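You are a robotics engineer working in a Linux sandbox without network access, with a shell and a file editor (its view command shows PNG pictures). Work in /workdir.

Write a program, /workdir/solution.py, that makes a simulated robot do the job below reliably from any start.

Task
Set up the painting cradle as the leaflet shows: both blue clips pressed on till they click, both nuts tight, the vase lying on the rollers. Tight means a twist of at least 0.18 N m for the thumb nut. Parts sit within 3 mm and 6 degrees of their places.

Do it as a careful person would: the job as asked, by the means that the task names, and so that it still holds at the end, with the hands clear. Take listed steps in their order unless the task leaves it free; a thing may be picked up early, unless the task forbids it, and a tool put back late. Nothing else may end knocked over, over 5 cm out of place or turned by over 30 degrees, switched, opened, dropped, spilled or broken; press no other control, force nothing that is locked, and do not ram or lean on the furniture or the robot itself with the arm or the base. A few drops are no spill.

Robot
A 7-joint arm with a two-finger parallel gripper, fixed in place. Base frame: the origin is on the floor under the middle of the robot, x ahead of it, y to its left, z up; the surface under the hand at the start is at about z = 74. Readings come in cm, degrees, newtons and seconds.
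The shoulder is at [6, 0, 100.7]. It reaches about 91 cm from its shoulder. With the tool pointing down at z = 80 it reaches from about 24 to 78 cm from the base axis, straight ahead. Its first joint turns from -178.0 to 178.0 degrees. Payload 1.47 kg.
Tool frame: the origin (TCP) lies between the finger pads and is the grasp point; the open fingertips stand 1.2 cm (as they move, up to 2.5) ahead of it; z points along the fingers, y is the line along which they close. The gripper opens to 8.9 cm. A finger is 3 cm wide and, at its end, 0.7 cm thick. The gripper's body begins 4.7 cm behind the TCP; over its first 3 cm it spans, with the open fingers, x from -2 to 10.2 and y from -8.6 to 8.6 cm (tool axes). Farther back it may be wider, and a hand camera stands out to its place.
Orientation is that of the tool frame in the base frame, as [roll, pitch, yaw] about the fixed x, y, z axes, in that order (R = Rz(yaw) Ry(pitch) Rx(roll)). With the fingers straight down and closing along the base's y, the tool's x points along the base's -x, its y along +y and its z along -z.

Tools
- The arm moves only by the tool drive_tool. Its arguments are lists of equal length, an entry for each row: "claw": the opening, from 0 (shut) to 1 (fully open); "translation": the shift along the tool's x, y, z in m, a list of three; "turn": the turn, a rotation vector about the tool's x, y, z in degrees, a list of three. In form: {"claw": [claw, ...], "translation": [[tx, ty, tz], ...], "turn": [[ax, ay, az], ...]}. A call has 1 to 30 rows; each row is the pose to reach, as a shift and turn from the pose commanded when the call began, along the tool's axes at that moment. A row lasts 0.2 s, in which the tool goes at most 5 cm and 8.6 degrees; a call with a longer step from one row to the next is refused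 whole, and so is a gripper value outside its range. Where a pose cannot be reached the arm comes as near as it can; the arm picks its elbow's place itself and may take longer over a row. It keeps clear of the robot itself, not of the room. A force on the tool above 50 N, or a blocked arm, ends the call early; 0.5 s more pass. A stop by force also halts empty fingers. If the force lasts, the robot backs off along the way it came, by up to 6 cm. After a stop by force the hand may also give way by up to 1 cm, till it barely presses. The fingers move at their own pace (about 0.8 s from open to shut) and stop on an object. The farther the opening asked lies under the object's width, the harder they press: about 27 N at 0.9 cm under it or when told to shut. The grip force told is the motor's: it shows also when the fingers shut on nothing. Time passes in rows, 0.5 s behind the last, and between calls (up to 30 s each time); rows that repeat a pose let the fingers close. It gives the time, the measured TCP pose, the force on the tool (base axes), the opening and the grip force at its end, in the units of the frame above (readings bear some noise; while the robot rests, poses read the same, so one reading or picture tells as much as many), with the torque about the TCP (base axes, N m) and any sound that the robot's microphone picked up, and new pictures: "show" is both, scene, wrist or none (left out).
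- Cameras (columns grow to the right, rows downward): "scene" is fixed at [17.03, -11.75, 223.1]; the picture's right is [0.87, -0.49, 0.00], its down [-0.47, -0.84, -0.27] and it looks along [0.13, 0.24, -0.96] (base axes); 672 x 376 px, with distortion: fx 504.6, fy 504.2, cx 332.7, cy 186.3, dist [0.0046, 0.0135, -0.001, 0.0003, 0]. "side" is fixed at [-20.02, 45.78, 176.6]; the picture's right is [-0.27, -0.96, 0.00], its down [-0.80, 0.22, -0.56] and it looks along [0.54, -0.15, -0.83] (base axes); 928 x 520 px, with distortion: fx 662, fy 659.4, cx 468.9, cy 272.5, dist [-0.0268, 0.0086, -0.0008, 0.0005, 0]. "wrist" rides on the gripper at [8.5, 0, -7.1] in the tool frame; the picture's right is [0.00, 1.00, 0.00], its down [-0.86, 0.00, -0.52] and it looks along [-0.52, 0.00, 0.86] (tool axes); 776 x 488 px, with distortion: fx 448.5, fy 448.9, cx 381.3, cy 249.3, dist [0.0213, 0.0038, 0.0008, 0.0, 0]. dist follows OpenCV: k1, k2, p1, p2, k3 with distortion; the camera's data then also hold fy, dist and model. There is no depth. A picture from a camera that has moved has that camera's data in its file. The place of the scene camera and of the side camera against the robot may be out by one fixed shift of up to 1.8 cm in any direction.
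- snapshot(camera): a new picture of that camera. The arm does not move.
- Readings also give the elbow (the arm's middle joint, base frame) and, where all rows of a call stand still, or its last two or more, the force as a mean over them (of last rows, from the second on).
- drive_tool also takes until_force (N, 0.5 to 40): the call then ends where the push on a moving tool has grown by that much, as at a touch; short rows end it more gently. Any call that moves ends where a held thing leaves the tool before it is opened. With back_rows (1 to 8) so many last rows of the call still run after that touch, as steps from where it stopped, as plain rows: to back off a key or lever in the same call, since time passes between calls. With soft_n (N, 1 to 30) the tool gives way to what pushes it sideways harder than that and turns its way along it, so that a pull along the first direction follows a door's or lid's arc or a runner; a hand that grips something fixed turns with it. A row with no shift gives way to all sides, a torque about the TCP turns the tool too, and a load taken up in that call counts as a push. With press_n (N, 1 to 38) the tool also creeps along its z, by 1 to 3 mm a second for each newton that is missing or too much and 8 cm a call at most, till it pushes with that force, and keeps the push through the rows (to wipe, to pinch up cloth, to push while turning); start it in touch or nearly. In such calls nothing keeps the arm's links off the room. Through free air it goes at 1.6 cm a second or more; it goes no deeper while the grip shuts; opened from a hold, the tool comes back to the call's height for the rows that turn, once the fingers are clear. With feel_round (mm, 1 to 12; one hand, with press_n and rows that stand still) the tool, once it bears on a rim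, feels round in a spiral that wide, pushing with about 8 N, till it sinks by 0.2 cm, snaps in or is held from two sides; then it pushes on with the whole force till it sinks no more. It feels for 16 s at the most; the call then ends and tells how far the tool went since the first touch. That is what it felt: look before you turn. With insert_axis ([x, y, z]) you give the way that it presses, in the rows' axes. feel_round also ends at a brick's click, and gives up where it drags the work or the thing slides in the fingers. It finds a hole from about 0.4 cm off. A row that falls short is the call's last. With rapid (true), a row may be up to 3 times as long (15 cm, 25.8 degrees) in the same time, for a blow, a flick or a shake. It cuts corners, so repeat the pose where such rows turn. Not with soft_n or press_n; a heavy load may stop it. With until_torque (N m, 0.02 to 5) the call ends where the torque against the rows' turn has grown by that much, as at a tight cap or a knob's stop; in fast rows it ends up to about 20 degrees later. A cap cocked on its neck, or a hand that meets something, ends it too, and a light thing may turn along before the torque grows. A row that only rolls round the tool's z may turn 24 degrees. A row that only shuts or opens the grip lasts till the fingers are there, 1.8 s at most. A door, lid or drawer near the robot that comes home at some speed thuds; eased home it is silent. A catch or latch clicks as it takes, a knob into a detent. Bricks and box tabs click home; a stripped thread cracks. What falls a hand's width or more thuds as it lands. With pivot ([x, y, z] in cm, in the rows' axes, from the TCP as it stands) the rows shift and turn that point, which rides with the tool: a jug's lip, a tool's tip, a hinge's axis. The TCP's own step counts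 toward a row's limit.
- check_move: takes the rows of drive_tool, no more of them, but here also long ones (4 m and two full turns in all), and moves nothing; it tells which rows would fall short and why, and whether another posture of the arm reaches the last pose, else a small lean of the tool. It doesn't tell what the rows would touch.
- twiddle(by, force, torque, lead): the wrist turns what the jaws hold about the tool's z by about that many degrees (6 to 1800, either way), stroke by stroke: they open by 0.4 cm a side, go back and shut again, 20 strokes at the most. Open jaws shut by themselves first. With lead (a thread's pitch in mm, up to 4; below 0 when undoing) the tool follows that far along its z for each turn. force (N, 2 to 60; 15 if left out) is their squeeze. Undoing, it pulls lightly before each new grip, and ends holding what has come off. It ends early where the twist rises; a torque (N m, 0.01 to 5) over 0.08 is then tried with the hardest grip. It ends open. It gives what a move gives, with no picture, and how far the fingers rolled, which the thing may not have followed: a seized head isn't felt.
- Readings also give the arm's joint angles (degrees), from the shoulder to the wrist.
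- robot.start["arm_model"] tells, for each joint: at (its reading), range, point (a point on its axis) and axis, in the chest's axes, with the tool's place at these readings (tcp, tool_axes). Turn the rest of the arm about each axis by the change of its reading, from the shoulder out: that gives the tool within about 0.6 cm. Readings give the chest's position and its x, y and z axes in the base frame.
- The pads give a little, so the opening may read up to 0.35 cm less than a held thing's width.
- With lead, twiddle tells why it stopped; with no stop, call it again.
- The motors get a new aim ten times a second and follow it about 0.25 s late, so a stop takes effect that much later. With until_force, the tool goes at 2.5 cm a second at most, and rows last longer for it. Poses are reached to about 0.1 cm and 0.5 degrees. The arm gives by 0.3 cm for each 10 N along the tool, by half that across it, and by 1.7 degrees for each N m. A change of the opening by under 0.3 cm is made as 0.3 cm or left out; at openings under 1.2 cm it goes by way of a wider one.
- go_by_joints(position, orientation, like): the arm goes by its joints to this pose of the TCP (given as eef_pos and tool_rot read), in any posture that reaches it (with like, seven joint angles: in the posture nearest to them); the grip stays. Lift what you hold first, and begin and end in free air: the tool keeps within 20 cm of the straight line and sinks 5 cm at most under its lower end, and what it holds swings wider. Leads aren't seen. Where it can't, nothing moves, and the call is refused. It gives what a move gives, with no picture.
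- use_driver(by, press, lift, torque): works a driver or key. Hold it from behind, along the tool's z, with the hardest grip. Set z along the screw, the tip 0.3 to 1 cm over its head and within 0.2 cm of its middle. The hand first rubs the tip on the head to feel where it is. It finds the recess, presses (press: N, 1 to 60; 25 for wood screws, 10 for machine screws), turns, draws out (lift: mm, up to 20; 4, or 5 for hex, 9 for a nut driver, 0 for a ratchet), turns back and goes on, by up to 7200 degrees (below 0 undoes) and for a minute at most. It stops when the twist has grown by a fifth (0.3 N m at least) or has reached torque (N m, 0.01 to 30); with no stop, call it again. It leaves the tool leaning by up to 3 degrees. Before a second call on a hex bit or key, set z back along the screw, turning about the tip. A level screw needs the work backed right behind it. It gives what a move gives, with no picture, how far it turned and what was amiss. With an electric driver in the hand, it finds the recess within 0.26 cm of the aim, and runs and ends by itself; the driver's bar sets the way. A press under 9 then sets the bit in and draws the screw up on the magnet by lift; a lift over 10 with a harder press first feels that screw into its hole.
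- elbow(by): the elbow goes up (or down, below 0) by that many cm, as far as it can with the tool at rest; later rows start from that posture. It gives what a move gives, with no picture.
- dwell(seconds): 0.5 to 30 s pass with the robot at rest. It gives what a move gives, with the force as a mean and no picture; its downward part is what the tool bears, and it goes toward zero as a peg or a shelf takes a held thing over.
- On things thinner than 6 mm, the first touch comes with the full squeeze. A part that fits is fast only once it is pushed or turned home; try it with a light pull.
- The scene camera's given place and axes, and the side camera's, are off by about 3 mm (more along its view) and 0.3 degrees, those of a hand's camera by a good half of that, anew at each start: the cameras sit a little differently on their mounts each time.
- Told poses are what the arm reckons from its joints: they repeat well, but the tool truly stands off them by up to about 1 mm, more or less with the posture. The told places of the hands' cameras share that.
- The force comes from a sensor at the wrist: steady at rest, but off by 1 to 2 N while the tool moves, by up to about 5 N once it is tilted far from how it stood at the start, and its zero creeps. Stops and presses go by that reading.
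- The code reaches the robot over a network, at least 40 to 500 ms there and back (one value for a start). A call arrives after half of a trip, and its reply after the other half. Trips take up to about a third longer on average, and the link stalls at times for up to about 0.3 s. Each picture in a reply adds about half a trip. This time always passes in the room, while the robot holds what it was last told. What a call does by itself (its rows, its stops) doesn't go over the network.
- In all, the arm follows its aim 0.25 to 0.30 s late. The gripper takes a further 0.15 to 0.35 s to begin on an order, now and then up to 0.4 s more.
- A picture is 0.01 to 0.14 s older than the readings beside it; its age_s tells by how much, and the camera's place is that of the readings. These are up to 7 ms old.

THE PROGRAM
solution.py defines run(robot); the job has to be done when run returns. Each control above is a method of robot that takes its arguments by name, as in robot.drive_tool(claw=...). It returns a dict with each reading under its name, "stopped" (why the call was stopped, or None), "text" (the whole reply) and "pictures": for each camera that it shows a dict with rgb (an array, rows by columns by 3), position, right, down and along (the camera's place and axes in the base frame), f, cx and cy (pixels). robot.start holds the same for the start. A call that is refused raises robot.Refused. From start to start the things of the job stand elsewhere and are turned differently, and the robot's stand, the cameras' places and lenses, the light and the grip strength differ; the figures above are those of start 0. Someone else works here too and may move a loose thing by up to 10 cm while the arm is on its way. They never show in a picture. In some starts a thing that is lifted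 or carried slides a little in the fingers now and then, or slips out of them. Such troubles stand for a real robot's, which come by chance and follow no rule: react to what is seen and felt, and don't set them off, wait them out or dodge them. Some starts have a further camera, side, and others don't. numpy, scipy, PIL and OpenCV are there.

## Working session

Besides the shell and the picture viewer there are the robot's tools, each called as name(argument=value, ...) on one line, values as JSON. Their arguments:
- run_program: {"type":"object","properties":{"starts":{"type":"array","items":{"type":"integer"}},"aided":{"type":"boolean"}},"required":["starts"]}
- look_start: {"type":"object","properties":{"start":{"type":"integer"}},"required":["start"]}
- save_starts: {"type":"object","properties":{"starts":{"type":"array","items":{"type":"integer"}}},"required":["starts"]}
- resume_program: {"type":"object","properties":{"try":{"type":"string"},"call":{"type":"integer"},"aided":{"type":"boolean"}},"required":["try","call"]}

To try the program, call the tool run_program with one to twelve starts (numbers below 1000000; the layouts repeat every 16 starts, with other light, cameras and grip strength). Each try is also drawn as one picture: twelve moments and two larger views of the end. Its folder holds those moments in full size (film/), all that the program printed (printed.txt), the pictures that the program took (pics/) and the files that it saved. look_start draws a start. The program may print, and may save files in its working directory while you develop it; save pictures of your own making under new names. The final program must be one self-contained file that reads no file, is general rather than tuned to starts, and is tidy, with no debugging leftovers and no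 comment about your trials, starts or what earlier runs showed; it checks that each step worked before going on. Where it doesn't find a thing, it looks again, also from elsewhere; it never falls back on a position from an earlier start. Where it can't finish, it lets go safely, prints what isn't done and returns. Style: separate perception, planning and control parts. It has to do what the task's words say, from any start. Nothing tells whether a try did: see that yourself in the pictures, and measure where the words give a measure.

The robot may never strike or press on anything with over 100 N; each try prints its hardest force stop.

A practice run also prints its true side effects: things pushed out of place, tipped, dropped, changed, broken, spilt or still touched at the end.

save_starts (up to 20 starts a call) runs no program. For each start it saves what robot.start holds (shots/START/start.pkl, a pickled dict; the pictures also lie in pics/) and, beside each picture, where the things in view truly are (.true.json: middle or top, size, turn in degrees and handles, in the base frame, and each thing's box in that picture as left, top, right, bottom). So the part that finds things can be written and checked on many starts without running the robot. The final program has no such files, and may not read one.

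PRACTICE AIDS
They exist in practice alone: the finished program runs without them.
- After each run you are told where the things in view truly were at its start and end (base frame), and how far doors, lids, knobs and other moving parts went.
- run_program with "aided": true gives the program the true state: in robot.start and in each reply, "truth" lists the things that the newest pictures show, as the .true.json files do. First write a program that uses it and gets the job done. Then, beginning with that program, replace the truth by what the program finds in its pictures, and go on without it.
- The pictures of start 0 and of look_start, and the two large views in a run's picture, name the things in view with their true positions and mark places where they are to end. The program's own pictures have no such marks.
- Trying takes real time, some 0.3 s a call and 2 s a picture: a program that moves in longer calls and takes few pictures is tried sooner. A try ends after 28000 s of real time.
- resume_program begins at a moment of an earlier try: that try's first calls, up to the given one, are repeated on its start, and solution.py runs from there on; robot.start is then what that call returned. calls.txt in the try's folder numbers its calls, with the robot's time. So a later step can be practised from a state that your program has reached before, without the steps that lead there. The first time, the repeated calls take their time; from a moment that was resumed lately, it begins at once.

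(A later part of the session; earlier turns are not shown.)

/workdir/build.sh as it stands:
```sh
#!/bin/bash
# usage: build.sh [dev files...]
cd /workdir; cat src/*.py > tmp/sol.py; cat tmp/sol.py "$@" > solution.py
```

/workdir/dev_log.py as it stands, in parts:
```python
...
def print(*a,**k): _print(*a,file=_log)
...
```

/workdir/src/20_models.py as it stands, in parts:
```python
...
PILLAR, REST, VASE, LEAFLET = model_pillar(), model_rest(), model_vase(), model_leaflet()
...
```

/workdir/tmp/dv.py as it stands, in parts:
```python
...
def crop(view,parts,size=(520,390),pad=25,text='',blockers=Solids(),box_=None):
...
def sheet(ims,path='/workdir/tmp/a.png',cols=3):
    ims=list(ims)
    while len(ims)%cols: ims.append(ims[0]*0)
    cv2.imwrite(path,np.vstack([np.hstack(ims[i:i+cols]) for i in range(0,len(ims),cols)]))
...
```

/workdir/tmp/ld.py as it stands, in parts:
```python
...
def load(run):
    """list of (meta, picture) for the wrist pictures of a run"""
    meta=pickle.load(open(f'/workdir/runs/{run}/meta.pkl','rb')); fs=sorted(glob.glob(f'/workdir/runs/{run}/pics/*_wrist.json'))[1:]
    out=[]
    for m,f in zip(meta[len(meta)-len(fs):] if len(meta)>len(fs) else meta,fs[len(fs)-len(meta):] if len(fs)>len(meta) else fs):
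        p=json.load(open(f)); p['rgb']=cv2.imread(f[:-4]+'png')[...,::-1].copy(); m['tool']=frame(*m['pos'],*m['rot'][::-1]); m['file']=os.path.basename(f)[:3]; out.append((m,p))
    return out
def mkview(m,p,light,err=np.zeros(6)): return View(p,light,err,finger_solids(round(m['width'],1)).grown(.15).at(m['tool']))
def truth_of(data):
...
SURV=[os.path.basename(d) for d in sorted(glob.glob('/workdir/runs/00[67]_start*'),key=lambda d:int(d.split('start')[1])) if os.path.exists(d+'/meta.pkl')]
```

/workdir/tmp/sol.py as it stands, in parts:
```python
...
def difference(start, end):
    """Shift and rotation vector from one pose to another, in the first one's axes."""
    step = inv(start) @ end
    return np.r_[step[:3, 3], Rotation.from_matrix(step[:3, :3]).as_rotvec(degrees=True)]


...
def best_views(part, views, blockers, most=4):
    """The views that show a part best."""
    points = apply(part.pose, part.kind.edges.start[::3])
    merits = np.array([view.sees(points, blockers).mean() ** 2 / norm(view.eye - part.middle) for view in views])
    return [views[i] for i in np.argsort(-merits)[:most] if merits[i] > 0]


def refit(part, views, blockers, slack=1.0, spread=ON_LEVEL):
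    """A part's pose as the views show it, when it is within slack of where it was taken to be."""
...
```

```bash
cd /workdir; cat src/50_planning.py src/60_control.py
```

```text
# ======================================================================
# Planning: reach, grasps, routes
# ======================================================================

def excess(value, limit):
    return np.maximum(value - limit, 0.0)


def posture(poses):
    """How the arm takes tool poses with its elbow up.

    Returns the strain, which is infinite out of reach, and the places of wrist and elbow.
    """
    x, z = poses[..., :3, 0], poses[..., :3, 2]
    neck = poses[..., :3, 3] - WRIST_BACK * z - SHOULDER
    offset = ahead = unit(np.cross(z, np.cross(UP, neck)))
    side = np.cross(z, ahead)
    for _ in range(3):
        wrist = neck - WRIST_ASIDE * offset
        reach, out = norm(wrist, axis=-1), unit(wrist * [1, 1, 0])
        bend = np.arccos(np.clip((FOREARM ** 2 + reach ** 2 - UPPER_ARM ** 2) / (2 * FOREARM * reach), -1, 1))
        slope = (np.arcsin(wrist[..., 2] / reach) - bend)[..., None]
        fifth = out * np.cos(slope - FOREARM_KINK) + UP * np.sin(slope - FOREARM_KINK)
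        along, across = dot(fifth, ahead), dot(fifth, side)
        swing = np.arctan(across * along / (along ** 2 + 0.05))[..., None]
        offset = ahead * np.cos(swing) + side * np.sin(swing)
    roll = np.degrees(np.arccos(np.clip(dot(x, offset), -1, 1)))
    twist = np.abs(across) / np.sqrt(along ** 2 + 0.03)
    strain = 0.25 * excess(reach, 60) + 0.15 * excess(24, reach) + 0.002 * roll + 0.02 * excess(roll, 120) + twist ** 2
    within = (reach < 63.8) & (reach > 16) & (roll < 155) & (twist < 1.4)
    elbow = wrist - FOREARM * (out * np.cos(slope) + UP * np.sin(slope))
    return np.where(within, strain, np.inf), wrist + SHOULDER, elbow + SHOULDER


def hand_room(poses, opening, solids):
    """The least room that fingers and hand have at each pose, beyond what they need."""
    balls = hand_balls(opening)
    need = balls[:, 3] + np.where(balls[:, 3] < 0.7, 0.08, 0.6)
    chunks = np.array_split(poses.reshape(-1, 4, 4), poses.size // 4000 + 1)
    room = [(solids.distance(apply(chunk, balls[:, :3])) - need).min(axis=-1) for chunk in chunks]
    return np.concatenate(room).reshape(poses.shape[:-2])


def arm_strain(poses, world):
    """The strain of each pose; infinite also where the forearm would meet something."""
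    strain, wrist, elbow = posture(poses)
    links = np.stack([wrist + share * (elbow - wrist) for share in (0, 0.2, 0.4, 0.6)], axis=-2)
    tall = sum((thing.solids for thing in world.things if thing.kind in (LEAFLET, VASE)), world.table.solids)
    return np.where(tall.distance(links).min(axis=-1) > 6.5, strain, np.inf)


def lean(pose):
    """How far the tool leans from straight down."""
    return np.degrees(np.arccos(np.clip(-pose[..., 2, 2], -1, 1)))


def equivalents(kind, pose):
    """The poses, turned about the vertical, that are the same to a part."""
    upright = abs(pose[2, 2]) > 0.9
    if kind.axis == 2 and upright:
        angles = range(0, 360, 15)
    else:
        angles = (0, 180) if upright or kind is PILLAR else (0,)
    return np.array([spun(pose, angle, apply(pose, kind.middle)) for angle in angles])


def grasps(part):
    """Poses of the tool in the part's frame, with what each costs."""
    kind, found, costs = part.kind, [], []
    spot = frame(*apply(part.pose, [0, 0, kind.hold]), heading(part.pose[:3, 1]) - 90)
    tilts = (0, 5, 10, 15, 20, 25, 30, 35, 40, 45, 50, 57, 65, 72)
    for tilt, sign, flip, (rank, dip) in itertools.product(tilts, (1, -1), (0, 180), enumerate(kind.dips)):
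        sin, cos = np.sin(np.radians(tilt)), np.cos(np.radians(tilt))
        centred = 1.0 if dip >= 1.5 else excess(1.0, tilt / 25)
        bite = dip if dip >= 1.5 else (dip - 1.5 * centred * sin) / (cos + (1 - centred) * sin)
        if bite < 0.28 or (tilt == 0 and sign < 0):
            continue
        aside = sign * (1 - centred) * (1.5 - bite)
        tool = spot @ HAND_DOWN @ frame(pitch=sign * tilt) @ frame(aside, yaw=flip)
        tool = tool @ frame(-REST_OVERHANG * (kind is REST), 0, bite - fingertip(kind.width))
        found.append(inv(part.pose) @ tool)
        costs.append(0.012 * tilt + 0.25 * rank)
    return np.array(found), np.array(costs)


REST_OVERHANG = 4.0
BACK_OFF, CLEAR_LIFT = 7.0, 2.5


def end_costs(poses, kind, openings, rise, solids, world):
    """What it costs to take or leave a part at each tool pose, and the best opening for it."""
    back, raised = poses @ frame(z=-BACK_OFF), shifted(poses, z=rise)
    costs = np.max([arm_strain(way, world) for way in (poses, back, raised)], axis=0)
    chosen, reached = np.zeros(costs.shape), np.isfinite(costs)
    if not reached.any():
        return costs, chosen
    poses = poses[reached]
    solids = solids.near(poses[0, :3, 3], 35)
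    lifted = np.min([hand_room(shifted(poses, z=z), kind.width, solids) for z in (rise / 2, rise)], axis=0)
    crowding = []
    for rank, opening in enumerate(openings):
        ways = [poses @ frame(z=fingertip(kind.width) - fingertip(opening) - z) for z in (0, 2.5, BACK_OFF)]
        room = np.min([lifted] + [hand_room(way, opening, solids) for way in ways], axis=0)
        crowding.append(np.where(room > 0, 0.3 * rank + 0.5 * excess(1.0, room), np.inf))
    costs[reached] += np.min(crowding, axis=0)
    chosen[reached] = np.array(openings)[np.argmin(crowding, axis=0)]
    return costs, chosen


@dataclass
class Transfer:
    """How to bring a part from where it lies to a goal."""
    cost: float
    grasp: np.ndarray       # the tool in the part's frame
    source: np.ndarray      # the part's pose, among its equivalents
    goal: np.ndarray
    opening: float
    release: float


def plan_transfer(part, goals, rise, world, most_lean=40.0):
    """The best grasp that suits both the part's place and one of the goals, or None."""
    kind, sources = part.kind, equivalents(part.kind, part.pose)
    tools, costs = grasps(part)
    usable = lean(goals[0] @ tools) <= most_lean
    tools, costs = tools[usable], costs[usable]
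    if not usable.any():
        return None
    solids = world.obstacles(without=[part])
    openings = [min(kind.width + extra, FULL_OPENING) for extra in (2.6, 1.4, 0.8)]
    releases = [kind.width + extra for extra in (1.4, 0.6)]
    take, opening = end_costs(sources @ tools[:, None], kind, openings, CLEAR_LIFT, solids, world)
    usable = np.isfinite(take).any(axis=1)
    if not usable.any():
        return None
    tools, costs, take, opening = tools[usable], costs[usable], take[usable], opening[usable]
    ends = goals @ tools[:, None]
    leave, release = end_costs(ends, kind, releases, rise, solids, world)
    facing = dot(ends[..., :3, 0], unit((ends[..., :3, 3] - world.base.middle) * [1, 1, 0]))
    leave += 0.02 * lean(ends) - 0.2 * facing
    costs = costs + take.min(axis=1) + leave.min(axis=1)
    best = np.argmin(costs)
    if not np.isfinite(costs[best]):
        return None
    i, j = take[best].argmin(), leave[best].argmin()
    return Transfer(costs[best], tools[best], sources[i], goals[j], opening[best, i], release[best, j])


def free_spots(world, part):
    """Bare places on the table in easy reach, the nearest to the part first."""
    xs, ys = (np.arange(-half, half, 2.0) for half in world.table.half)
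    spots = apply(world.table.pose, box(xs, ys, [0.5]))
    radius = norm(spots[:, :2] - SHOULDER[:2], axis=1)
    size = np.abs(part.kind.corners[:, :2]).max()
    room = world.solids(without=[part]).distance(spots) - size
    good = world.table.holds(spots, size + 4) & (radius > 32) & (radius < 64) & (room > 2)
    costs = norm(spots - part.middle, axis=1) + 8 * excess(7, room) + 2 * excess(radius, 58)
    return spots[good][np.argsort(costs[good])] - [0, 0, 0.5]


def polar(pose):
    """A tool pose as bearing, radius, height, its lean (two numbers) and its roll."""
    arm = pose[:3, 3] - SHOULDER
    local = inv(frame(yaw=heading(arm)) @ HAND_DOWN) @ pose
    tilt = unit(np.cross(UP, local[:3, 2])) * lean(pose)
    roll = heading((inv(nudge([0, 0, 0, *tilt])) @ local)[:3, 0])
    return np.array([heading(arm), norm(arm[:2]), pose[2, 3], tilt[0], tilt[1], roll])


def from_polar(bearing, radius, z, tilt_x=0.0, tilt_y=0.0, roll=0.0):
    place = frame(*SHOULDER[:2], z, bearing) @ frame(radius)
    return place @ HAND_DOWN @ nudge([0, 0, 0, tilt_x, tilt_y, 0]) @ frame(yaw=roll)


def sweep(start, end):
    """Poses between two polar ones, each a row apart."""
    change = end - start
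    length = norm([np.radians(change[0]) * max(start[1], end[1]), change[1], change[2]])
    turn = abs(change[0] - change[5]) + norm(change[3:5]) + 0.3 * abs(change[5])
    count = int(np.ceil(max(length / 3.0, turn / 7.5, 1e-6)))
    return [from_polar(*(start + change * k / count)) for k in range(1, count + 1)]


def plan_route(start, end, opening, world, load=None, without=()):
    """The lowest free way between two tool poses. load is the held part in the tool's frame."""
    first, last = polar(start), polar(end)
    solids = world.obstacles(without)
    skin = apply(load.pose, load.kind.skin) if load else np.zeros((1, 3))

    def room(poses):
        return np.minimum(hand_room(poses, opening, solids), solids.distance(apply(poses, skin)).min(axis=-1))

    ends = np.array([start, end])
    spare = np.minimum(room(ends) - 0.1, 0.2)
    choices = itertools.product(world.table.z + np.arange(4, 56, 3), (99, 66, 58, 50, 42))
    tried = set()
    for height, radius in sorted(choices, key=lambda choice: choice[0] - 0.25 * min(choice[1], 70)):
        vias = [np.r_[p[0], np.clip(p[1], 30, radius), max(p[2], height), p[3:]] for p in (first, last)]
        if (key := tuple(np.ravel(vias))) in tried:
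            continue
        tried.add(key)
        legs = [sweep(a, b) for a, b in zip([first] + vias, vias + [last])]
        poses = np.array(sum(legs, []))
        away = norm(poses[:, None, :2, 3] - ends[:, :2, 3], axis=2)
        need = np.minimum((spare + 0.2 * away).min(axis=1), 2.0)
        if np.isfinite(arm_strain(poses[:-1], world)).all() and (room(poses) >= need).all():
            return legs[0] + legs[0][-1:] + legs[1] + legs[1][-1:] + legs[2]
    raise Trouble("no free way for the arm")


def plan_look(target, distance, world, mount, roll=0.0, slant=0.0, side=0.0, without=()):
    """A free tool pose whose camera sees the target from a distance.

    It comes as near as it can to the wanted roll of the hand, the slant of the view, and
    the side that the camera looks from, counted from the robot's side.
    """
    bearing, poses, costs = heading(target - SHOULDER), [], []
    for far, turn, tip, around in itertools.product((1, 1.25, 1.5), (0, 30, -30, 60, -60), (0, 15, -15, 30, 45),
                                                    (0, 40, -40, 80, -80)):
        aim = frame(*target, bearing + side + around) @ frame(pitch=-slant - tip) @ frame(yaw=-side - around)
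        poses.append(aim @ frame(z=far * distance, yaw=-90 - roll - turn, roll=180) @ inv(mount))
        costs.append(4 * (far - 1) + 0.015 * abs(turn) + 0.03 * abs(tip) + 0.005 * abs(around))
    poses = np.array(poses)
    costs += arm_strain(poses, world) + np.where(hand_room(poses, FULL_OPENING, world.obstacles()) > 3, 0, np.inf)
    blockers = world.solids(without)
    for index in np.argsort(costs)[:np.isfinite(costs).sum()]:
        if not blockers.hide((poses[index] @ mount)[:3, 3], np.array([target])).any():
            return poses[index]
    raise Trouble("no place to look from")
# ======================================================================
# Control
# ======================================================================

class Arm:
    """Moves the tool through poses in the base frame and keeps the newest readings."""

    def __init__(self, robot):
        self.robot, self.opening = robot, FULL_OPENING
        self.read(robot.start)

    def read(self, reply):
        roll, pitch, yaw = reply["tool_rot"]
        self.pose = frame(*reply["eef_pos"], yaw, pitch, roll)
        self.force, self.width = np.array(reply["contact_force"]), reply["gripper_width"]
        self.joints, self.stopped, self.text = reply["joint angles"], reply["stopped"], reply["text"]
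        return reply

    def drive(self, poses, **options):
        rows = np.array([difference(self.pose, pose) for pose in poses])
        return self.read(self.robot.drive_tool(
            claw=[float(np.clip(self.opening / FULL_OPENING, 0, 1))] * len(rows),
            translation=(rows[:, :3] / 100).tolist(), turn=rows[:, 3:].tolist(), **options))

    def follow(self, poses, **options):
        """Goes through free air; anything that stops it is trouble."""
        for chunk in np.array_split(np.array(poses), len(poses) // 22 + 1):
            self.drive(chunk, **options)
            miss = difference(self.pose, chunk[-1])
            if self.stopped or norm(miss[:3]) > 1.0 or norm(miss[3:]) > 4:
                raise Trouble(f"the arm did not get there ({self.stopped or 'out of reach'})")

    def move(self, pose, **options):
        self.follow(straight(self.pose, pose), **options)

    def swing(self, pose):
        """Goes to a pose by the joints, ending with the elbow up."""
        like = [heading(pose[:3, 3] - SHOULDER), -20, 0, 105, 0, 60, -polar(pose)[5]]
        orientation = Rotation.from_matrix(pose[:3, :3]).as_euler("xyz", degrees=True)
        self.read(self.robot.go_by_joints(position=pose[:3, 3].tolist(), orientation=orientation.tolist(),
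                                          like=[float(angle) for angle in like]))

    def jaws(self, opening):
        self.opening = min(opening, FULL_OPENING)
        self.drive([self.pose])

    def picture(self):
        return self.robot.snapshot(camera="wrist")["pictures"]["wrist"]
```

```bash
cd /workdir; cat dev_log.py dev_survey.py tmp/tw.py tmp/ld.py tmp/sh.py tmp/dv.py; ls; ls runs; ls tmp
```

```text
# ---- development only ----
import pickle, time as _time
_log=open('log.txt','w',buffering=1); _print=print
def print(*a,**k): _print(*a,file=_log)
class Logged:
    def __init__(s, robot):
        s._r=robot; s.start=robot.start; s.Refused=robot.Refused; s.n=0; s.meta=[]; s.last=robot.start; s.truth={}; s.label=''
        s.note(robot.start)
    def note(s,r):
        for t in r.get('truth') or []:
            if isinstance(t,dict): s.truth.setdefault(t['name'],[]).append((s.n,t))
    def __getattr__(s,name):
        f=getattr(s._r,name)
        def call(**kw):
            s.n+=1
            try: r=f(**kw)
            except Exception as e:
                print(f'  #{s.n} {name} REFUSED {e}'); raise
            s.note(r)
            if 'eef_pos' in r:
                s.last=r
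                keys=('time_s','eef_pos','tool_rot','contact_force','ft_torque','gripper_width','gripper_force','joint angles','elbow','chest')
                extra=' | '.join(l for l in r['text'].split('\n') if l and not l.startswith(keys+('joints allow','mean force')))
                o={k:(np.round(v,2).tolist() if not isinstance(v,str) else v) for k,v in kw.items() if k not in('claw','translation','turn','like','position','orientation')}
                print(f"  #{s.n} {name[:5]} {len(kw.get('claw',[]))} {o or ''} t{r['time_s']:.0f} p{r['eef_pos']} r{r['tool_rot']} F{r['contact_force']} w{r['gripper_width']} g{r['gripper_force']} J{[round(j) for j in r['joint angles']]} {extra}")
            elif name!='snapshot': print(f'  #{s.n} {name}',{k:v for k,v in r.items() if k not in('pictures','truth')})
            if r.get('pictures'):
                s.meta.append(dict(n=s.n,label=s.label,pos=s.last['eef_pos'],rot=s.last['tool_rot'],cam=r['pictures'].get('wrist',{}).get('position'),width=s.last['gripper_width'],truth=r.get('truth')))
                pickle.dump(s.meta,open('meta.pkl','wb'))
            return r
        return call
def run(robot):
    robot=Logged(robot); arm=Arm(robot)
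    v=View(robot.start['pictures']['wrist'],Light()); mount=inv(arm.pose)@v.told
    print(robot.start['truth'][:2], mount)
    arm.move(shifted(arm.pose,z=118-arm.pose[2,3]))
    b=heading(arm.pose[:3,3]-SHOULDER)
    arm.swing(from_polar(b,38,125,0,45)); robot.label='over'; arm.picture()
    t=robot.truth['cradle base'][-1][1]; y=-45 if abs(wrap(2*(t['yaw']+45)))<40 else -90
    bp=frame(*t['centre'][:2],74,t['yaw']); tp=frame(*t['centre'][:2],74,y)@frame(0,7)
    w=World(Table(tp,np.array([56,29.])),Part(BASE,bp),[Part(LEAFLET,tp@frame(dx,4.5)) for dx in(-7,7)])
    b2=heading(tp[:3,3]-SHOULDER)
    for bb in (b2,):
        arm.follow(sweep(polar(arm.pose),np.array([bb,38,125,0,45,0]))); arm.picture()
    robot.label='grid'
    for x,y in [(-42,-10),(-42,12),(-20,12),(-20,-12),(0,-12),(20,-12),(20,12),(42,12),(42,-10)]:
        try: p=plan_look(apply(tp,[x,y,0]),44,w,mount,without=w.parts())
        except Trouble as e: print(x,y,e); continue
        arm.follow(plan_route(arm.pose,p,8.88,w)); arm.picture()
    robot.label='cal'
    for roll,slant in ((120,25),(45,25),(-45,25),(-120,25),(0,0)):
        p=plan_look(apply(bp,[0,0,2.2]),30,w,mount,roll,slant,180-roll,without=w.parts())
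        print(roll,polar(p).round(0))
        arm.follow(plan_route(arm.pose,p,8.88,w)); arm.picture()
"""worlds from the truth"""
import sys; sys.path.insert(0,'/workdir/tmp')
from dv import *
import json,time
NAMES={'cradle base':BASE,'drip pan':PAN,'slotted cheek':CHEEK,'rubber roller':ROLLER,'keeper clip':CLIP,'rest pillar':PILLAR,'hand rest':REST,'thumb nut':NUT,'brush cup':CUP,'half painted vase':VASE,'roller holder':ROLLER_TRAY,'leaflet':LEAFLET,'cheek holder':CHEEK_TRAY}
def part_of(t):
    k=NAMES[t['name']]; c=t['centre']; yaw=t['yaw']+(90 if k in(CHEEK,CLIP,CHEEK_TRAY) else 0)
    if k is LEAFLET: return Part(k,frame(c[0],c[1],74,yaw)@frame(0,-9.4))
    return Part(k,frame(c[0],c[1],c[2] if k is ROLLER else t['foot_top_z'][0],yaw))
def truth(s):
    T={}
    for c in ['scene','side','wrist']:
        for t in json.load(open(f'/workdir/shots/{s%16}/pics/000_{c}.true.json'))['things']: T[(t['name'],tuple(t['centre']))]=t
    return [part_of(t) for t in T.values()]
def world_of(s):
    P=truth(s); b=[p for p in P if p.kind is BASE][0]; P.remove(b)
    y=heading(b.pose[:3,0]); y=-45 if abs(wrap(2*(y+45)))<40 else -90
    tp=frame(*b.pose[:3,3],y)@frame(0,7)
    if not any(p.kind is LEAFLET for p in P): P.append(Part(LEAFLET,tp@frame(2,5.5)))
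    return World(Table(tp,np.array([60,29.])),b,P)
if __name__=='__main__':
    for s in range(16):
        w=world_of(s); out=[]; t0=time.time()
        for st in leaflet_steps():
            p=min((p for p in w.things if p.kind is st.kind),key=lambda p:norm(p.middle-SHOULDER))
            tr=plan_transfer(p,equivalents(st.kind,w.base.pose@st.place),st.travel+2,w,0.1 if st.kind is NUT else 40)
            r=norm(p.middle[:2]-SHOULDER[:2]); n=st.kind.name.split()[-1]
            if tr is None: out.append(f'{n} r{r:.0f} NONE')
            else:
                a,b=tr.source@tr.grasp,tr.goal@tr.grasp
                try: rt=plan_route(shifted(a,z=2.5),shifted(b,z=st.travel+2),st.kind.width,w,Part(st.kind,inv(tr.grasp)),[p]); rs=f'{len(rt)}^{max(q[2,3] for q in rt):.0f}'
                except Trouble: rs='NOROUTE'
                out.append(f'{n} r{r:.0f} t{lean(a):.0f} o{tr.opening-st.kind.width:.1f}/{tr.release-st.kind.width:.1f} c{tr.cost:.1f} {rs}')
            w.things.remove(p); w.done.append(st)
        print(s,f'{time.time()-t0:.0f}s','; '.join(out))
import sys; sys.path.insert(0,'/workdir/tmp')
from tw import *
import glob,os
def load(run):
    """list of (meta, picture) for the wrist pictures of a run"""
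    meta=pickle.load(open(f'/workdir/runs/{run}/meta.pkl','rb')); fs=sorted(glob.glob(f'/workdir/runs/{run}/pics/*_wrist.json'))[1:]
    out=[]
    for m,f in zip(meta[len(meta)-len(fs):] if len(meta)>len(fs) else meta,fs[len(fs)-len(meta):] if len(fs)>len(meta) else fs):
        p=json.load(open(f)); p['rgb']=cv2.imread(f[:-4]+'png')[...,::-1].copy(); m['tool']=frame(*m['pos'],*m['rot'][::-1]); m['file']=os.path.basename(f)[:3]; out.append((m,p))
    return out
def mkview(m,p,light,err=np.zeros(6)): return View(p,light,err,finger_solids(round(m['width'],1)).grown(.15).at(m['tool']))
def truth_of(data):
    T={}
    for m,p in data:
        for t in m['truth'] or []:
            T[(t['name'],tuple(np.round(np.array(t['centre'])/1.5)))]=t
    P=[]
    for t in T.values():
        q=part_of(t)
        if not any(o.kind is q.kind and gap(o.pose,q.pose)<1 for o in P): P.append(q)
    return P
SURV=[os.path.basename(d) for d in sorted(glob.glob('/workdir/runs/00[67]_start*'),key=lambda d:int(d.split('start')[1])) if os.path.exists(d+'/meta.pkl')]
import sys,glob,cv2,numpy as np
d=sys.argv[1]; fs=sorted(glob.glob(f'runs/{d}/pics/*_wrist.png'))
if len(sys.argv)>2: fs=[f'runs/{d}/pics/{int(n):03d}_wrist.png' for n in sys.argv[2:]]
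w=388 if len(fs)>9 else 517 if len(fs)>4 else 776; cols=1552//w
ims=[]
for f in fs:
    a=cv2.resize(cv2.imread(f),(w,int(w*488/776)),interpolation=cv2.INTER_AREA); a=np.clip(255*(a/200.)**.8,0,255).astype(np.uint8)
    cv2.putText(a,f.split('/')[-1][:3],(3,14),0,.5,(0,255,255),1); ims.append(a)
while len(ims)%cols: ims.append(ims[0]*0)
cv2.imwrite('tmp/a.png',np.vstack([np.hstack(ims[i:i+cols]) for i in range(0,len(ims),cols)]))
import sys; sys.path.insert(0,'/workdir/tmp')
import sol; from sol import *
import pickle
np.set_printoptions(precision=3,suppress=True,linewidth=170)
def crop(view,parts,size=(520,390),pad=25,text='',blockers=Solids(),box_=None):
    P=[]
    for k,p in parts:
        pts,_,_=visible_edges(k,p,view,blockers,3.0); P.append(view.project(apply(p,pts)))
    A=np.vstack(P) if P else np.zeros((0,2))
    if box_ is not None or len(A)==0: lo,hi=np.array([0,0]),view.size
    else: lo=np.maximum(A.min(0)-pad,0).astype(int); hi=(A.max(0)+pad).astype(int)
    im=np.clip(255*(view.rgb[lo[1]:hi[1],lo[0]:hi[0],::-1]/(1.7*view.light.level))**.8,0,255).astype(np.uint8); sc=min(size[0]/im.shape[1],size[1]/im.shape[0])
    im=cv2.resize(im,None,fx=sc,fy=sc,interpolation=cv2.INTER_CUBIC)
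    for u in A: cv2.circle(im,tuple((((u-lo+.5)*sc-.5)*16).astype(int).tolist()),10,(0,255,0),-1,cv2.LINE_AA,4)
    o=np.zeros((size[1],size[0],3),np.uint8); o[:im.shape[0],:im.shape[1]]=im[:size[1],:size[0]]
    cv2.putText(o,text,(3,14),0,.5,(0,255,255),1)
    return o
def sheet(ims,path='/workdir/tmp/a.png',cols=3):
    ims=list(ims)
    while len(ims)%cols: ims.append(ims[0]*0)
    cv2.imwrite(path,np.vstack([np.hstack(ims[i:i+cols]) for i in range(0,len(ims),cols)]))
def dims(make,d0,poses,views,blockers=Solids(),dsig=.3,spread=(.3,.3,.001,.001,.001,2),reaches=(8,5,3,2,2,2)):
    """make(d)->Kind; joint fit of dims and poses; poses: list of (pose,[views])"""
    d=np.array(d0,float); X=[np.zeros(6) for _ in poses]
    x=np.zeros(len(d)+6*len(poses)); n=len(d)
    for reach in reaches:
        k=make(d0+x[:n]); ms=[]
        for i,p in enumerate(poses):
            for v in views[i]:
                m=match_edges(k,p@nudge(x[n+6*i:n+6*i+6]),v,blockers,reach)
                if len(m.points):
                    e=k.edges; ab=e.end-e.start; t=np.clip(dot(m.points[:,None]-e.start,ab)/(dot(ab,ab)+1e-12),0,1)
                    j=norm(e.start+t[...,None]*ab-m.points[:,None],axis=2).argmin(1); ms.append((i,m,j,t[np.arange(len(j)),j][:,None]))
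        def misses(x):
            e=make(d0+x[:n]).edges; out=[]
            for i,m,j,t in ms:
                m.points=e.start[j]*(1-t)+e.end[j]*t; out.append(m.misses(inv(m.view.pose)@poses[i]@nudge(x[n+6*i:n+6*i+6])))
            return np.concatenate(out)
        w=np.concatenate([m[1].weights for m in ms])
        x,sd=robust_solve(misses,w,x,np.r_[np.full(n,dsig),np.tile(spread,len(poses))],max(.8,reach/3))
    r=misses(x); print(k.name,'dims',d0+x[:n],'sd',sd[:n],'pose',x[n:].reshape(-1,6)[:,[0,1,2,5]].ravel(),'in',np.mean((abs(r)<1)&(w>.1)).round(2),len(r))
    return make(d0+x[:n]),[p@nudge(x[n+6*i:n+6*i+6]) for i,p in enumerate(poses)]
build.sh
dev_log.py
dev_survey.py
pics
runs
shots
solution.py
src
start0
tmp
002_start1
003_start7
004_start7
005_start7
006_start16
006_start18
006_start19
006_start20
007_start17
007_start21
007_start22
007_start23
007_start24
007_start25
007_start26
007_start27
007_start28
007_start29
007_start30
007_start31
a.png
b.png
c.png
cal.py
cal_006_start16.pkl
cal_006_start18.pkl
cal_006_start19.pkl
cal_006_start20.pkl
cal_007_start17.pkl
cal_007_start21.pkl
cal_007_start22.pkl
cal_007_start24.pkl
cal_007_start25.pkl
cal_007_start26.pkl
cal_007_start27.pkl
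cal_007_start29.pkl
cal_007_start30.pkl
cal_007_start31.pkl
col.py
dcam7.npy
dim.py
dv.py
geo.py
k.py
l0.png
l1.png
l2.png
ld.py
lib0.py
m0.png
m1.png
mont.py
sh.py
sol.py
t1.py
t2.py
t3.py
t4.py
t5.py
tr.py
tw.py
v.py
```

```bash
cd /workdir; cat tmp/t3.py tmp/t4.py tmp/t5.py; cat shots/0/pics/000_scene.true.json | head -c 5000; ls runs/007_start17 runs/007_start17/pics; cat runs/007_start17/log.txt | cut -c1-260 | head -20
```

```text
from ld import *
for run in SURV:
    D=load(run); T=truth_of(D); t0=time.time()
    L=measure_light(D[1][1]); L0=measure_light(D[0][1]); V=[mkview(m,p,L) for m,p in D]
    t1=find_table(V[:2],74); tb=find_table(V[:11],74)
    b=[p for p in T if p.kind is BASE][0]; lf=[p for p in T if p.kind is LEAFLET][0]
    s=f"{run} L {L.cast.round(2)} {L.level:.0f} d{(L0.cast-L.cast).round(2)} half {t1.half.round(0)} {tb.half.round(1)} yaw {heading(tb.pose[:3,0]):.1f} base@{apply(inv(tb.pose),b.pose[:3,3])[:2].round(0)}"
    c=candidates(LEAFLET,np.eye(4),V[:2],t1,Solids(),1)[0]; f=refit(c,V[:2],Solids(),2.0)
    s+=f" leaf {c.score:.2f} {difference(lf.pose,c.pose)[[0,1,5]].round(1)} {f.score:.2f} {difference(lf.pose,f.pose)[[0,1,5]].round(1)}"
    c=candidates(BASE,frame(z=0),V[:2],t1,f.solids,1)[0]; fs=[refit(Part(BASE,c.pose@frame(yaw=a)),V[:2],f.solids) for a in(0,180)]; g=max(fs,key=lambda p:p.score)
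    s+=f" base {c.score:.2f} {[round(float(q.score),2) for q in fs]} {difference(b.pose,g.pose)[[0,1,5]].round(1)}"
    e,g=calibrate(g,V[11:],f.solids)
    s+=f" cal {e.round(2)} {difference(b.pose,g.pose)[[0,1,2,5]].round(2)}"
    print(s,f'{time.time()-t0:.0f}s')
    pickle.dump((L,e,g.pose,tb.pose,tb.half),open(f'tmp/cal_{run}.pkl','wb'))
from ld import *
for run in SURV:
    D=load(run); T=truth_of(D); t0=time.time()
    L,e,bp,tp,th=pickle.load(open(f'tmp/cal_{run}.pkl','rb')); V=[mkview(m,p,L,e) for m,p in D]; tb=Table(tp,th)
    lf=[p for p in T if p.kind is LEAFLET][0]
    cs=candidates(LEAFLET,np.eye(4),V[:2],tb,Solids(),4); fs=[refit(c,V[:2],Solids(),2.0) for c in cs]; f=max(fs,key=lambda p:p.score)
    f=refit(f,V,Solids())
    s=f"{run} leaf {[round(float(c.score),2) for c in fs]} {difference(lf.pose,f.pose)[[0,1,5]].round(1)}"
    bl=f.solids
    for k,n in ((ROLLER_TRAY,1),(CHEEK_TRAY,1),(ROLLER,2),(REST,1),(PAN,1),(CLIP,2),(CUP,1),(VASE,1),(NUT,2),(PILLAR,2)):
        cs=candidates(k,frame(z=1.4*(k is ROLLER)),V[:11],tb,bl,n+3); s+=f'\n   {k.name[-6:]}'
        for c in cs:
            if np.all(np.abs(apply(inv(bp),c.middle)[:2])<[15,8.5]): continue
            g=refit(c,V[:11],bl); tr=[gap(q.pose,g.pose) for q in T if q.kind is k]; d=min(tr+[99])
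            s+=f" {c.score:.2f}/{g.score:.2f}"+(f"*{d:.2f}" if d<2 else '')
    print(s.replace('\n   ',' |'),f'{time.time()-t0:.0f}s')
from ld import *
ims=[]
for run,k in (('006_start18',PAN),('006_start18',VASE),('007_start30',REST),('007_start30',ROLLER),('007_start27',CUP),('007_start22',CHEEK)):
    D=load(run); T=truth_of(D)
    L,e,bp,tp,th=pickle.load(open(f'tmp/cal_{run}.pkl','rb')); V=[mkview(m,p,L,e) for m,p in D]
    bl=[p for p in T if p.kind is LEAFLET][0].solids
    q=[p for p in T if p.kind is k][0]; g=refit(q,V[:11],bl); print(k.name,g.score,difference(q.pose,g.pose).round(2))
    for v in (best_views(q,V[:11],bl)*3)[:3]:
        a=crop(v,[(k,g.pose)],(260,250),12); ims.append(a)
        v2=View.__new__(View); v2.__dict__.update(v.__dict__); v2.rgb=v.likeness(k.colour)[...,None]*np.ones(3,np.float32)*1.6*L.level; ims.append(crop(v2,[(k,g.pose)],(260,250),12))
sheet(ims,cols=6)
{"time_s": 0.0, "things": [{"name": "cradle base", "centre": [42.4, 31.1, 79.0], "size": [30.0, 17.0, 10.1], "yaw": -45.0, "tilt": 0, "foot_top_z": [74.0, 84.1], "box": [278, 123, 387, 199]}, {"name": "drip pan", "centre": [60.0, 10.8, 74.9], "size": [10.9, 5.4, 1.8], "yaw": 131.0, "tilt": 0, "foot_top_z": [74.0, 75.8], "box": [397, 175, 436, 197]}, {"name": "slotted cheek", "centre": [29.7, 65.9, 78.0], "size": [1.2, 9.0, 6.4], "yaw": -44.0, "tilt": 0, "foot_top_z": [74.8, 81.2], "box": [236, 70, 250, 102]}, {"name": "rubber roller", "centre": [19.2, 49.1, 76.2], "size": [17.2, 2.8, 2.8], "yaw": -48.0, "tilt": 0, "foot_top_z": [74.8, 77.6], "box": [212, 136, 265, 157]}, {"name": "rest pillar", "centre": [66.1, -5.8, 76.9], "size": [2.2, 2.2, 5.8], "yaw": -177.0, "tilt": 0, "foot_top_z": [74.0, 79.8], "box": [459, 219, 472, 230]}, {"name": "slotted cheek", "centre": [34.0, 61.7, 78.0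], "size": [1.2, 9.0, 6.4], "yaw": -44.0, "tilt": 0, "foot_top_z": [74.8, 81.2], "box": [255, 74, 269, 106]}, {"name": "rubber roller", "centre": [23.3, 52.8, 76.2], "size": [17.2, 2.8, 2.8], "yaw": -48.0, "tilt": 0, "foot_top_z": [74.8, 77.6], "box": [219, 121, 271, 141]}, {"name": "rest pillar", "centre": [39.4, 12.1, 76.9], "size": [2.2, 2.2, 5.8], "yaw": 1.0, "tilt": 0, "foot_top_z": [74.0, 79.8], "box": [352, 211, 360, 223]}, {"name": "hand rest", "centre": [29.1, 25.0, 74.6], "size": [25.6, 2.8, 1.2], "yaw": -55.0, "tilt": 0, "foot_top_z": [74.0, 75.2], "box": [266, 177, 344, 220]}, {"name": "brush cup", "centre": [60.4, -3.4, 76.4], "size": [3.6, 3.6, 4.8], "yaw": -157.0, "tilt": 0, "foot_top_z": [74.0, 78.8], "box": [437, 220, 453, 235]}, {"name": "half painted vase", "centre": [74.7, 21.6, 80.0], "size": [5.0, 5.0, 12.1], "yaw": 177.0, "tilt": 0, "foot_top_z": [74.0, 86.1], "box": [430, 119, 452, 146]}, {"name": "keeper clip", "centre": [21.4, 75.4, 74.9], "size": [2.0, 7.6, 1.8], "yaw": -9.0, "tilt": 0, "foot_top_z": [74.0, 75.8], "box": [202, 66, 214, 89]}, {"name": "thumb nut", "centre": [43.3, 8.7, 74.9], "size": [2.6, 2.6, 1.8], "yaw": 105.0, "tilt": 0, "foot_top_z": [74.0, 75.8], "box": [368, 217, 377, 227]}, {"name": "keeper clip", "centre": [15.7, 40.6, 74.9], "size": [2.0, 7.6, 1.8], "yaw": -167.0, "tilt": 0, "foot_top_z": [74.0, 75.8], "box": [232, 165, 252, 187]}, {"name": "thumb nut", "centre": [48.7, 6.1, 74.9], "size": [2.6, 2.6, 1.8], "yaw": -146.0, "tilt": 0, "foot_top_z": [74.0, 75.8]}]}runs/007_start17:
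calls.txt
film
film.png
log.txt
meta.pkl
pics
printed.txt
solution.py

runs/007_start17/pics:
000_scene.json
000_scene.png
000_side.json
000_side.png
000_wrist.json
000_wrist.png
004_wrist.json
004_wrist.png
006_wrist.json
006_wrist.png
009_wrist.json
009_wrist.png
011_wrist.json
011_wrist.png
014_wrist.json
014_wrist.png
016_wrist.json
016_wrist.png
019_wrist.json
019_wrist.png
021_wrist.json
021_wrist.png
024_wrist.json
024_wrist.png
026_wrist.json
026_wrist.png
029_wrist.json
029_wrist.png
033_wrist.json
033_wrist.png
035_wrist.json
035_wrist.png
038_wrist.json
038_wrist.png
040_wrist.json
040_wrist.png
044_wrist.json
044_wrist.png
[{'name': 'cradle base', 'centre': [42.4, 31.1, 79.0], 'size': [30.0, 17.0, 10.1], 'yaw': -45.0, 'tilt': 0, 'foot_top_z': [74.0, 84.1]}, {'name': 'drip pan', 'centre': [66.2, 18.4, 74.9], 'size': [10.9, 5.4, 1.8], 'yaw': -33.0, 'tilt': 0, 'foot_top_z': [74.0, 
 [ 9.99999445e-01  1.00655820e-03 -3.11021674e-04  3.00000000e-02]
 [ 7.87216128e-04 -5.17727167e-01  8.55545417e-01 -7.13000000e+00]
 [ 0.00000000e+00  0.00000000e+00  0.00000000e+00  1.00000000e+00]]
  #1 drive 4  t1 p[40.96, 11.51, 118.06] r[-180.0, 0.1, -179.9] F[0.0, -0.1, 0.0] w8.88 g0.0 J[81, -28, -43, 98, -19, 102, -143] 
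  #2 go_by 0  t5 p[42.08, 11.83, 125.0] r[-179.9, -44.8, 18.1] F[0.8, -1.4, -0.8] w8.88 g0.0 J[18, -46, 0, 128, 0, 53, 0] 
  #4 drive 6  t7 p[34.57, 25.09, 124.99] r[179.6, -45.1, 41.3] F[1.8, -1.4, -1.1] w8.88 g0.1 J[32, -47, 5, 129, 8, 53, -6] 
  #6 drive 21  t12 p[10.24, 55.05, 107.62] r[180.0, -31.5, 85.5] F[1.8, -0.4, -0.8] w8.88 g0.1 J[51, -9, 33, 120, 9, 37, -6] 
  #8 drive 12  t16 p[25.16, 70.83, 107.41] r[179.7, -31.0, 75.2] F[1.1, -0.4, -0.5] w8.88 g0.0 J[57, 32, 27, 71, -19, 50, 9] 
  #10 drive 12  t19 p[39.78, 55.58, 107.46] r[-179.5, -31.3, 58.0] F[1.3, -0.5, -0.5] w8.88 g0.1 J[37, 12, 24, 98, -8, 40, 6] 
  #12 drive 13  t23 p[23.3, 38.4, 107.51] r[180.0, -31.0, 66.0] F[1.3, -0.7, -0.8] w8.88 g0.1 J[44, -36, 18, 141, 19, 43, -14] 
  #14 drive 11  t26 p[36.07, 25.31, 107.6] r[179.8, -31.1, 39.8] F[1.1, -0.7, -0.7] w8.88 g0.0 J[28, -41, 10, 146, 11, 44, -8] 
  #16 drive 11  t29 p[49.68, 12.48, 107.53] r[-180.0, -31.1, 15.9] F[0.6, -0.9, -0.8] w8.88 g0.0 J[11, -27, 4, 137, 4, 39, -3] 
  #18 drive 13  t32 p[66.71, 28.96, 107.6] r[-179.9, -31.6, 25.7] F[0.8, -0.7, -0.8] w8.88 g0.0 J[16, 16, 11, 92, -4, 41, 2] 
  #20 drive 11  t35 p[73.47, 12.63, 105.52] r[179.5, -46.0, 10.8] F[0.8, -1.2, -0.8] w8.88 g0.2 J[7, 14, 4, 106, -4, 14, 3] 
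  #22 drive 10  t38 p[66.35, -0.61, 107.45] r[-179.8, -31.1, -0.8] F[0.1, -0.9, -0.3] w8.88 g0.1 J[0, 2, -1, 109, 0, 38, 0] 
120 [ 35.  46.  95.  -6.  -3. 115.]
  #24 drive 12  t42 p[56.64, 15.7, 101.4] r[-169.5, -10.3, -41.2] F[0.3, -0.3, -0.4] w8.88 g0.1 J[10, 0, 8, 114, -4, 52, 61] 
  #25 drive 12  t45 p[43.45, 26.21, 95.44] r[179.7, -5.9, -79.5] F[-0.3, -0.1, 0.1] w8.88 g0.1 J[19, 1, 18, 118, -6, 64, 120] 
45 [37. 52. 95. -4.  5. 41.]
```

View /workdir/start0/pics/000_side.png

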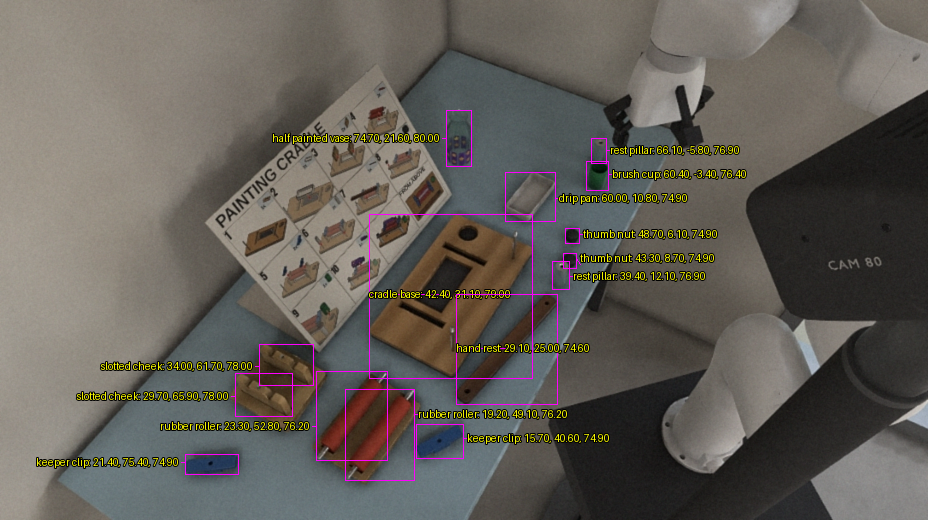

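```bash
cd /workdir; cat > tmp/t6.py <<'E'
from ld import *
import sys
k=globals()[sys.argv[1]]; ims=[]
for run in SURV[:12]:
    D=load(run); T=truth_of(D)
    L,e,bp,tp,th=pickle.load(open(f'tmp/cal_{run}.pkl','rb')); V=[mkview(m,p,L,e) for m,p in D]
    bl=[p for p in T if p.kind is LEAFLET][0].solids
    q=[p for p in T if p.kind is k][0]; g=refit(q,V,bl); print(k.name,round(g.score,2),difference(q.pose,g.pose).round(2))
    v=best_views(q,V,bl)[0]
    ims.append(crop(v,[(k,q.pose)],(388,300),14))
sheet(ims,cols=4)
E
./build.sh; python tmp/t6.py REST
```

```text
hand rest 0.67 [-0.05  0.03  0.01 -0.01  0.   -0.42]
hand rest 0.61 [ 0.16  0.23  0.   -0.    0.01  0.17]
hand rest 0.85 [-0.01  0.06  0.03 -0.    0.01 -0.18]
hand rest 0.93 [ 0.18 -0.04  0.02 -0.   -0.02  0.38]
hand rest 0.67 [-0.04  0.03  0.   -0.   -0.    0.24]
hand rest 0.87 [ 0.07 -0.22 -0.01 -0.   -0.    0.59]
hand rest 0.62 [ 0.05 -0.2  -0.   -0.    0.    0.33]
hand rest 0.61 [-0.14 -0.05 -0.01 -0.   -0.02 -0.08]
hand rest 0.61 [-0.19 -0.09 -0.    0.    0.01 -0.46]
hand rest 0.62 [-0.08 -0.14 -0.01 -0.   -0.   -0.08]
hand rest 0.67 [-0.05 -0.14  0.01 -0.   -0.01  0.04]
hand rest 0.59 [-0.01 -0.12  0.01 -0.    0.    0.1 ]
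```

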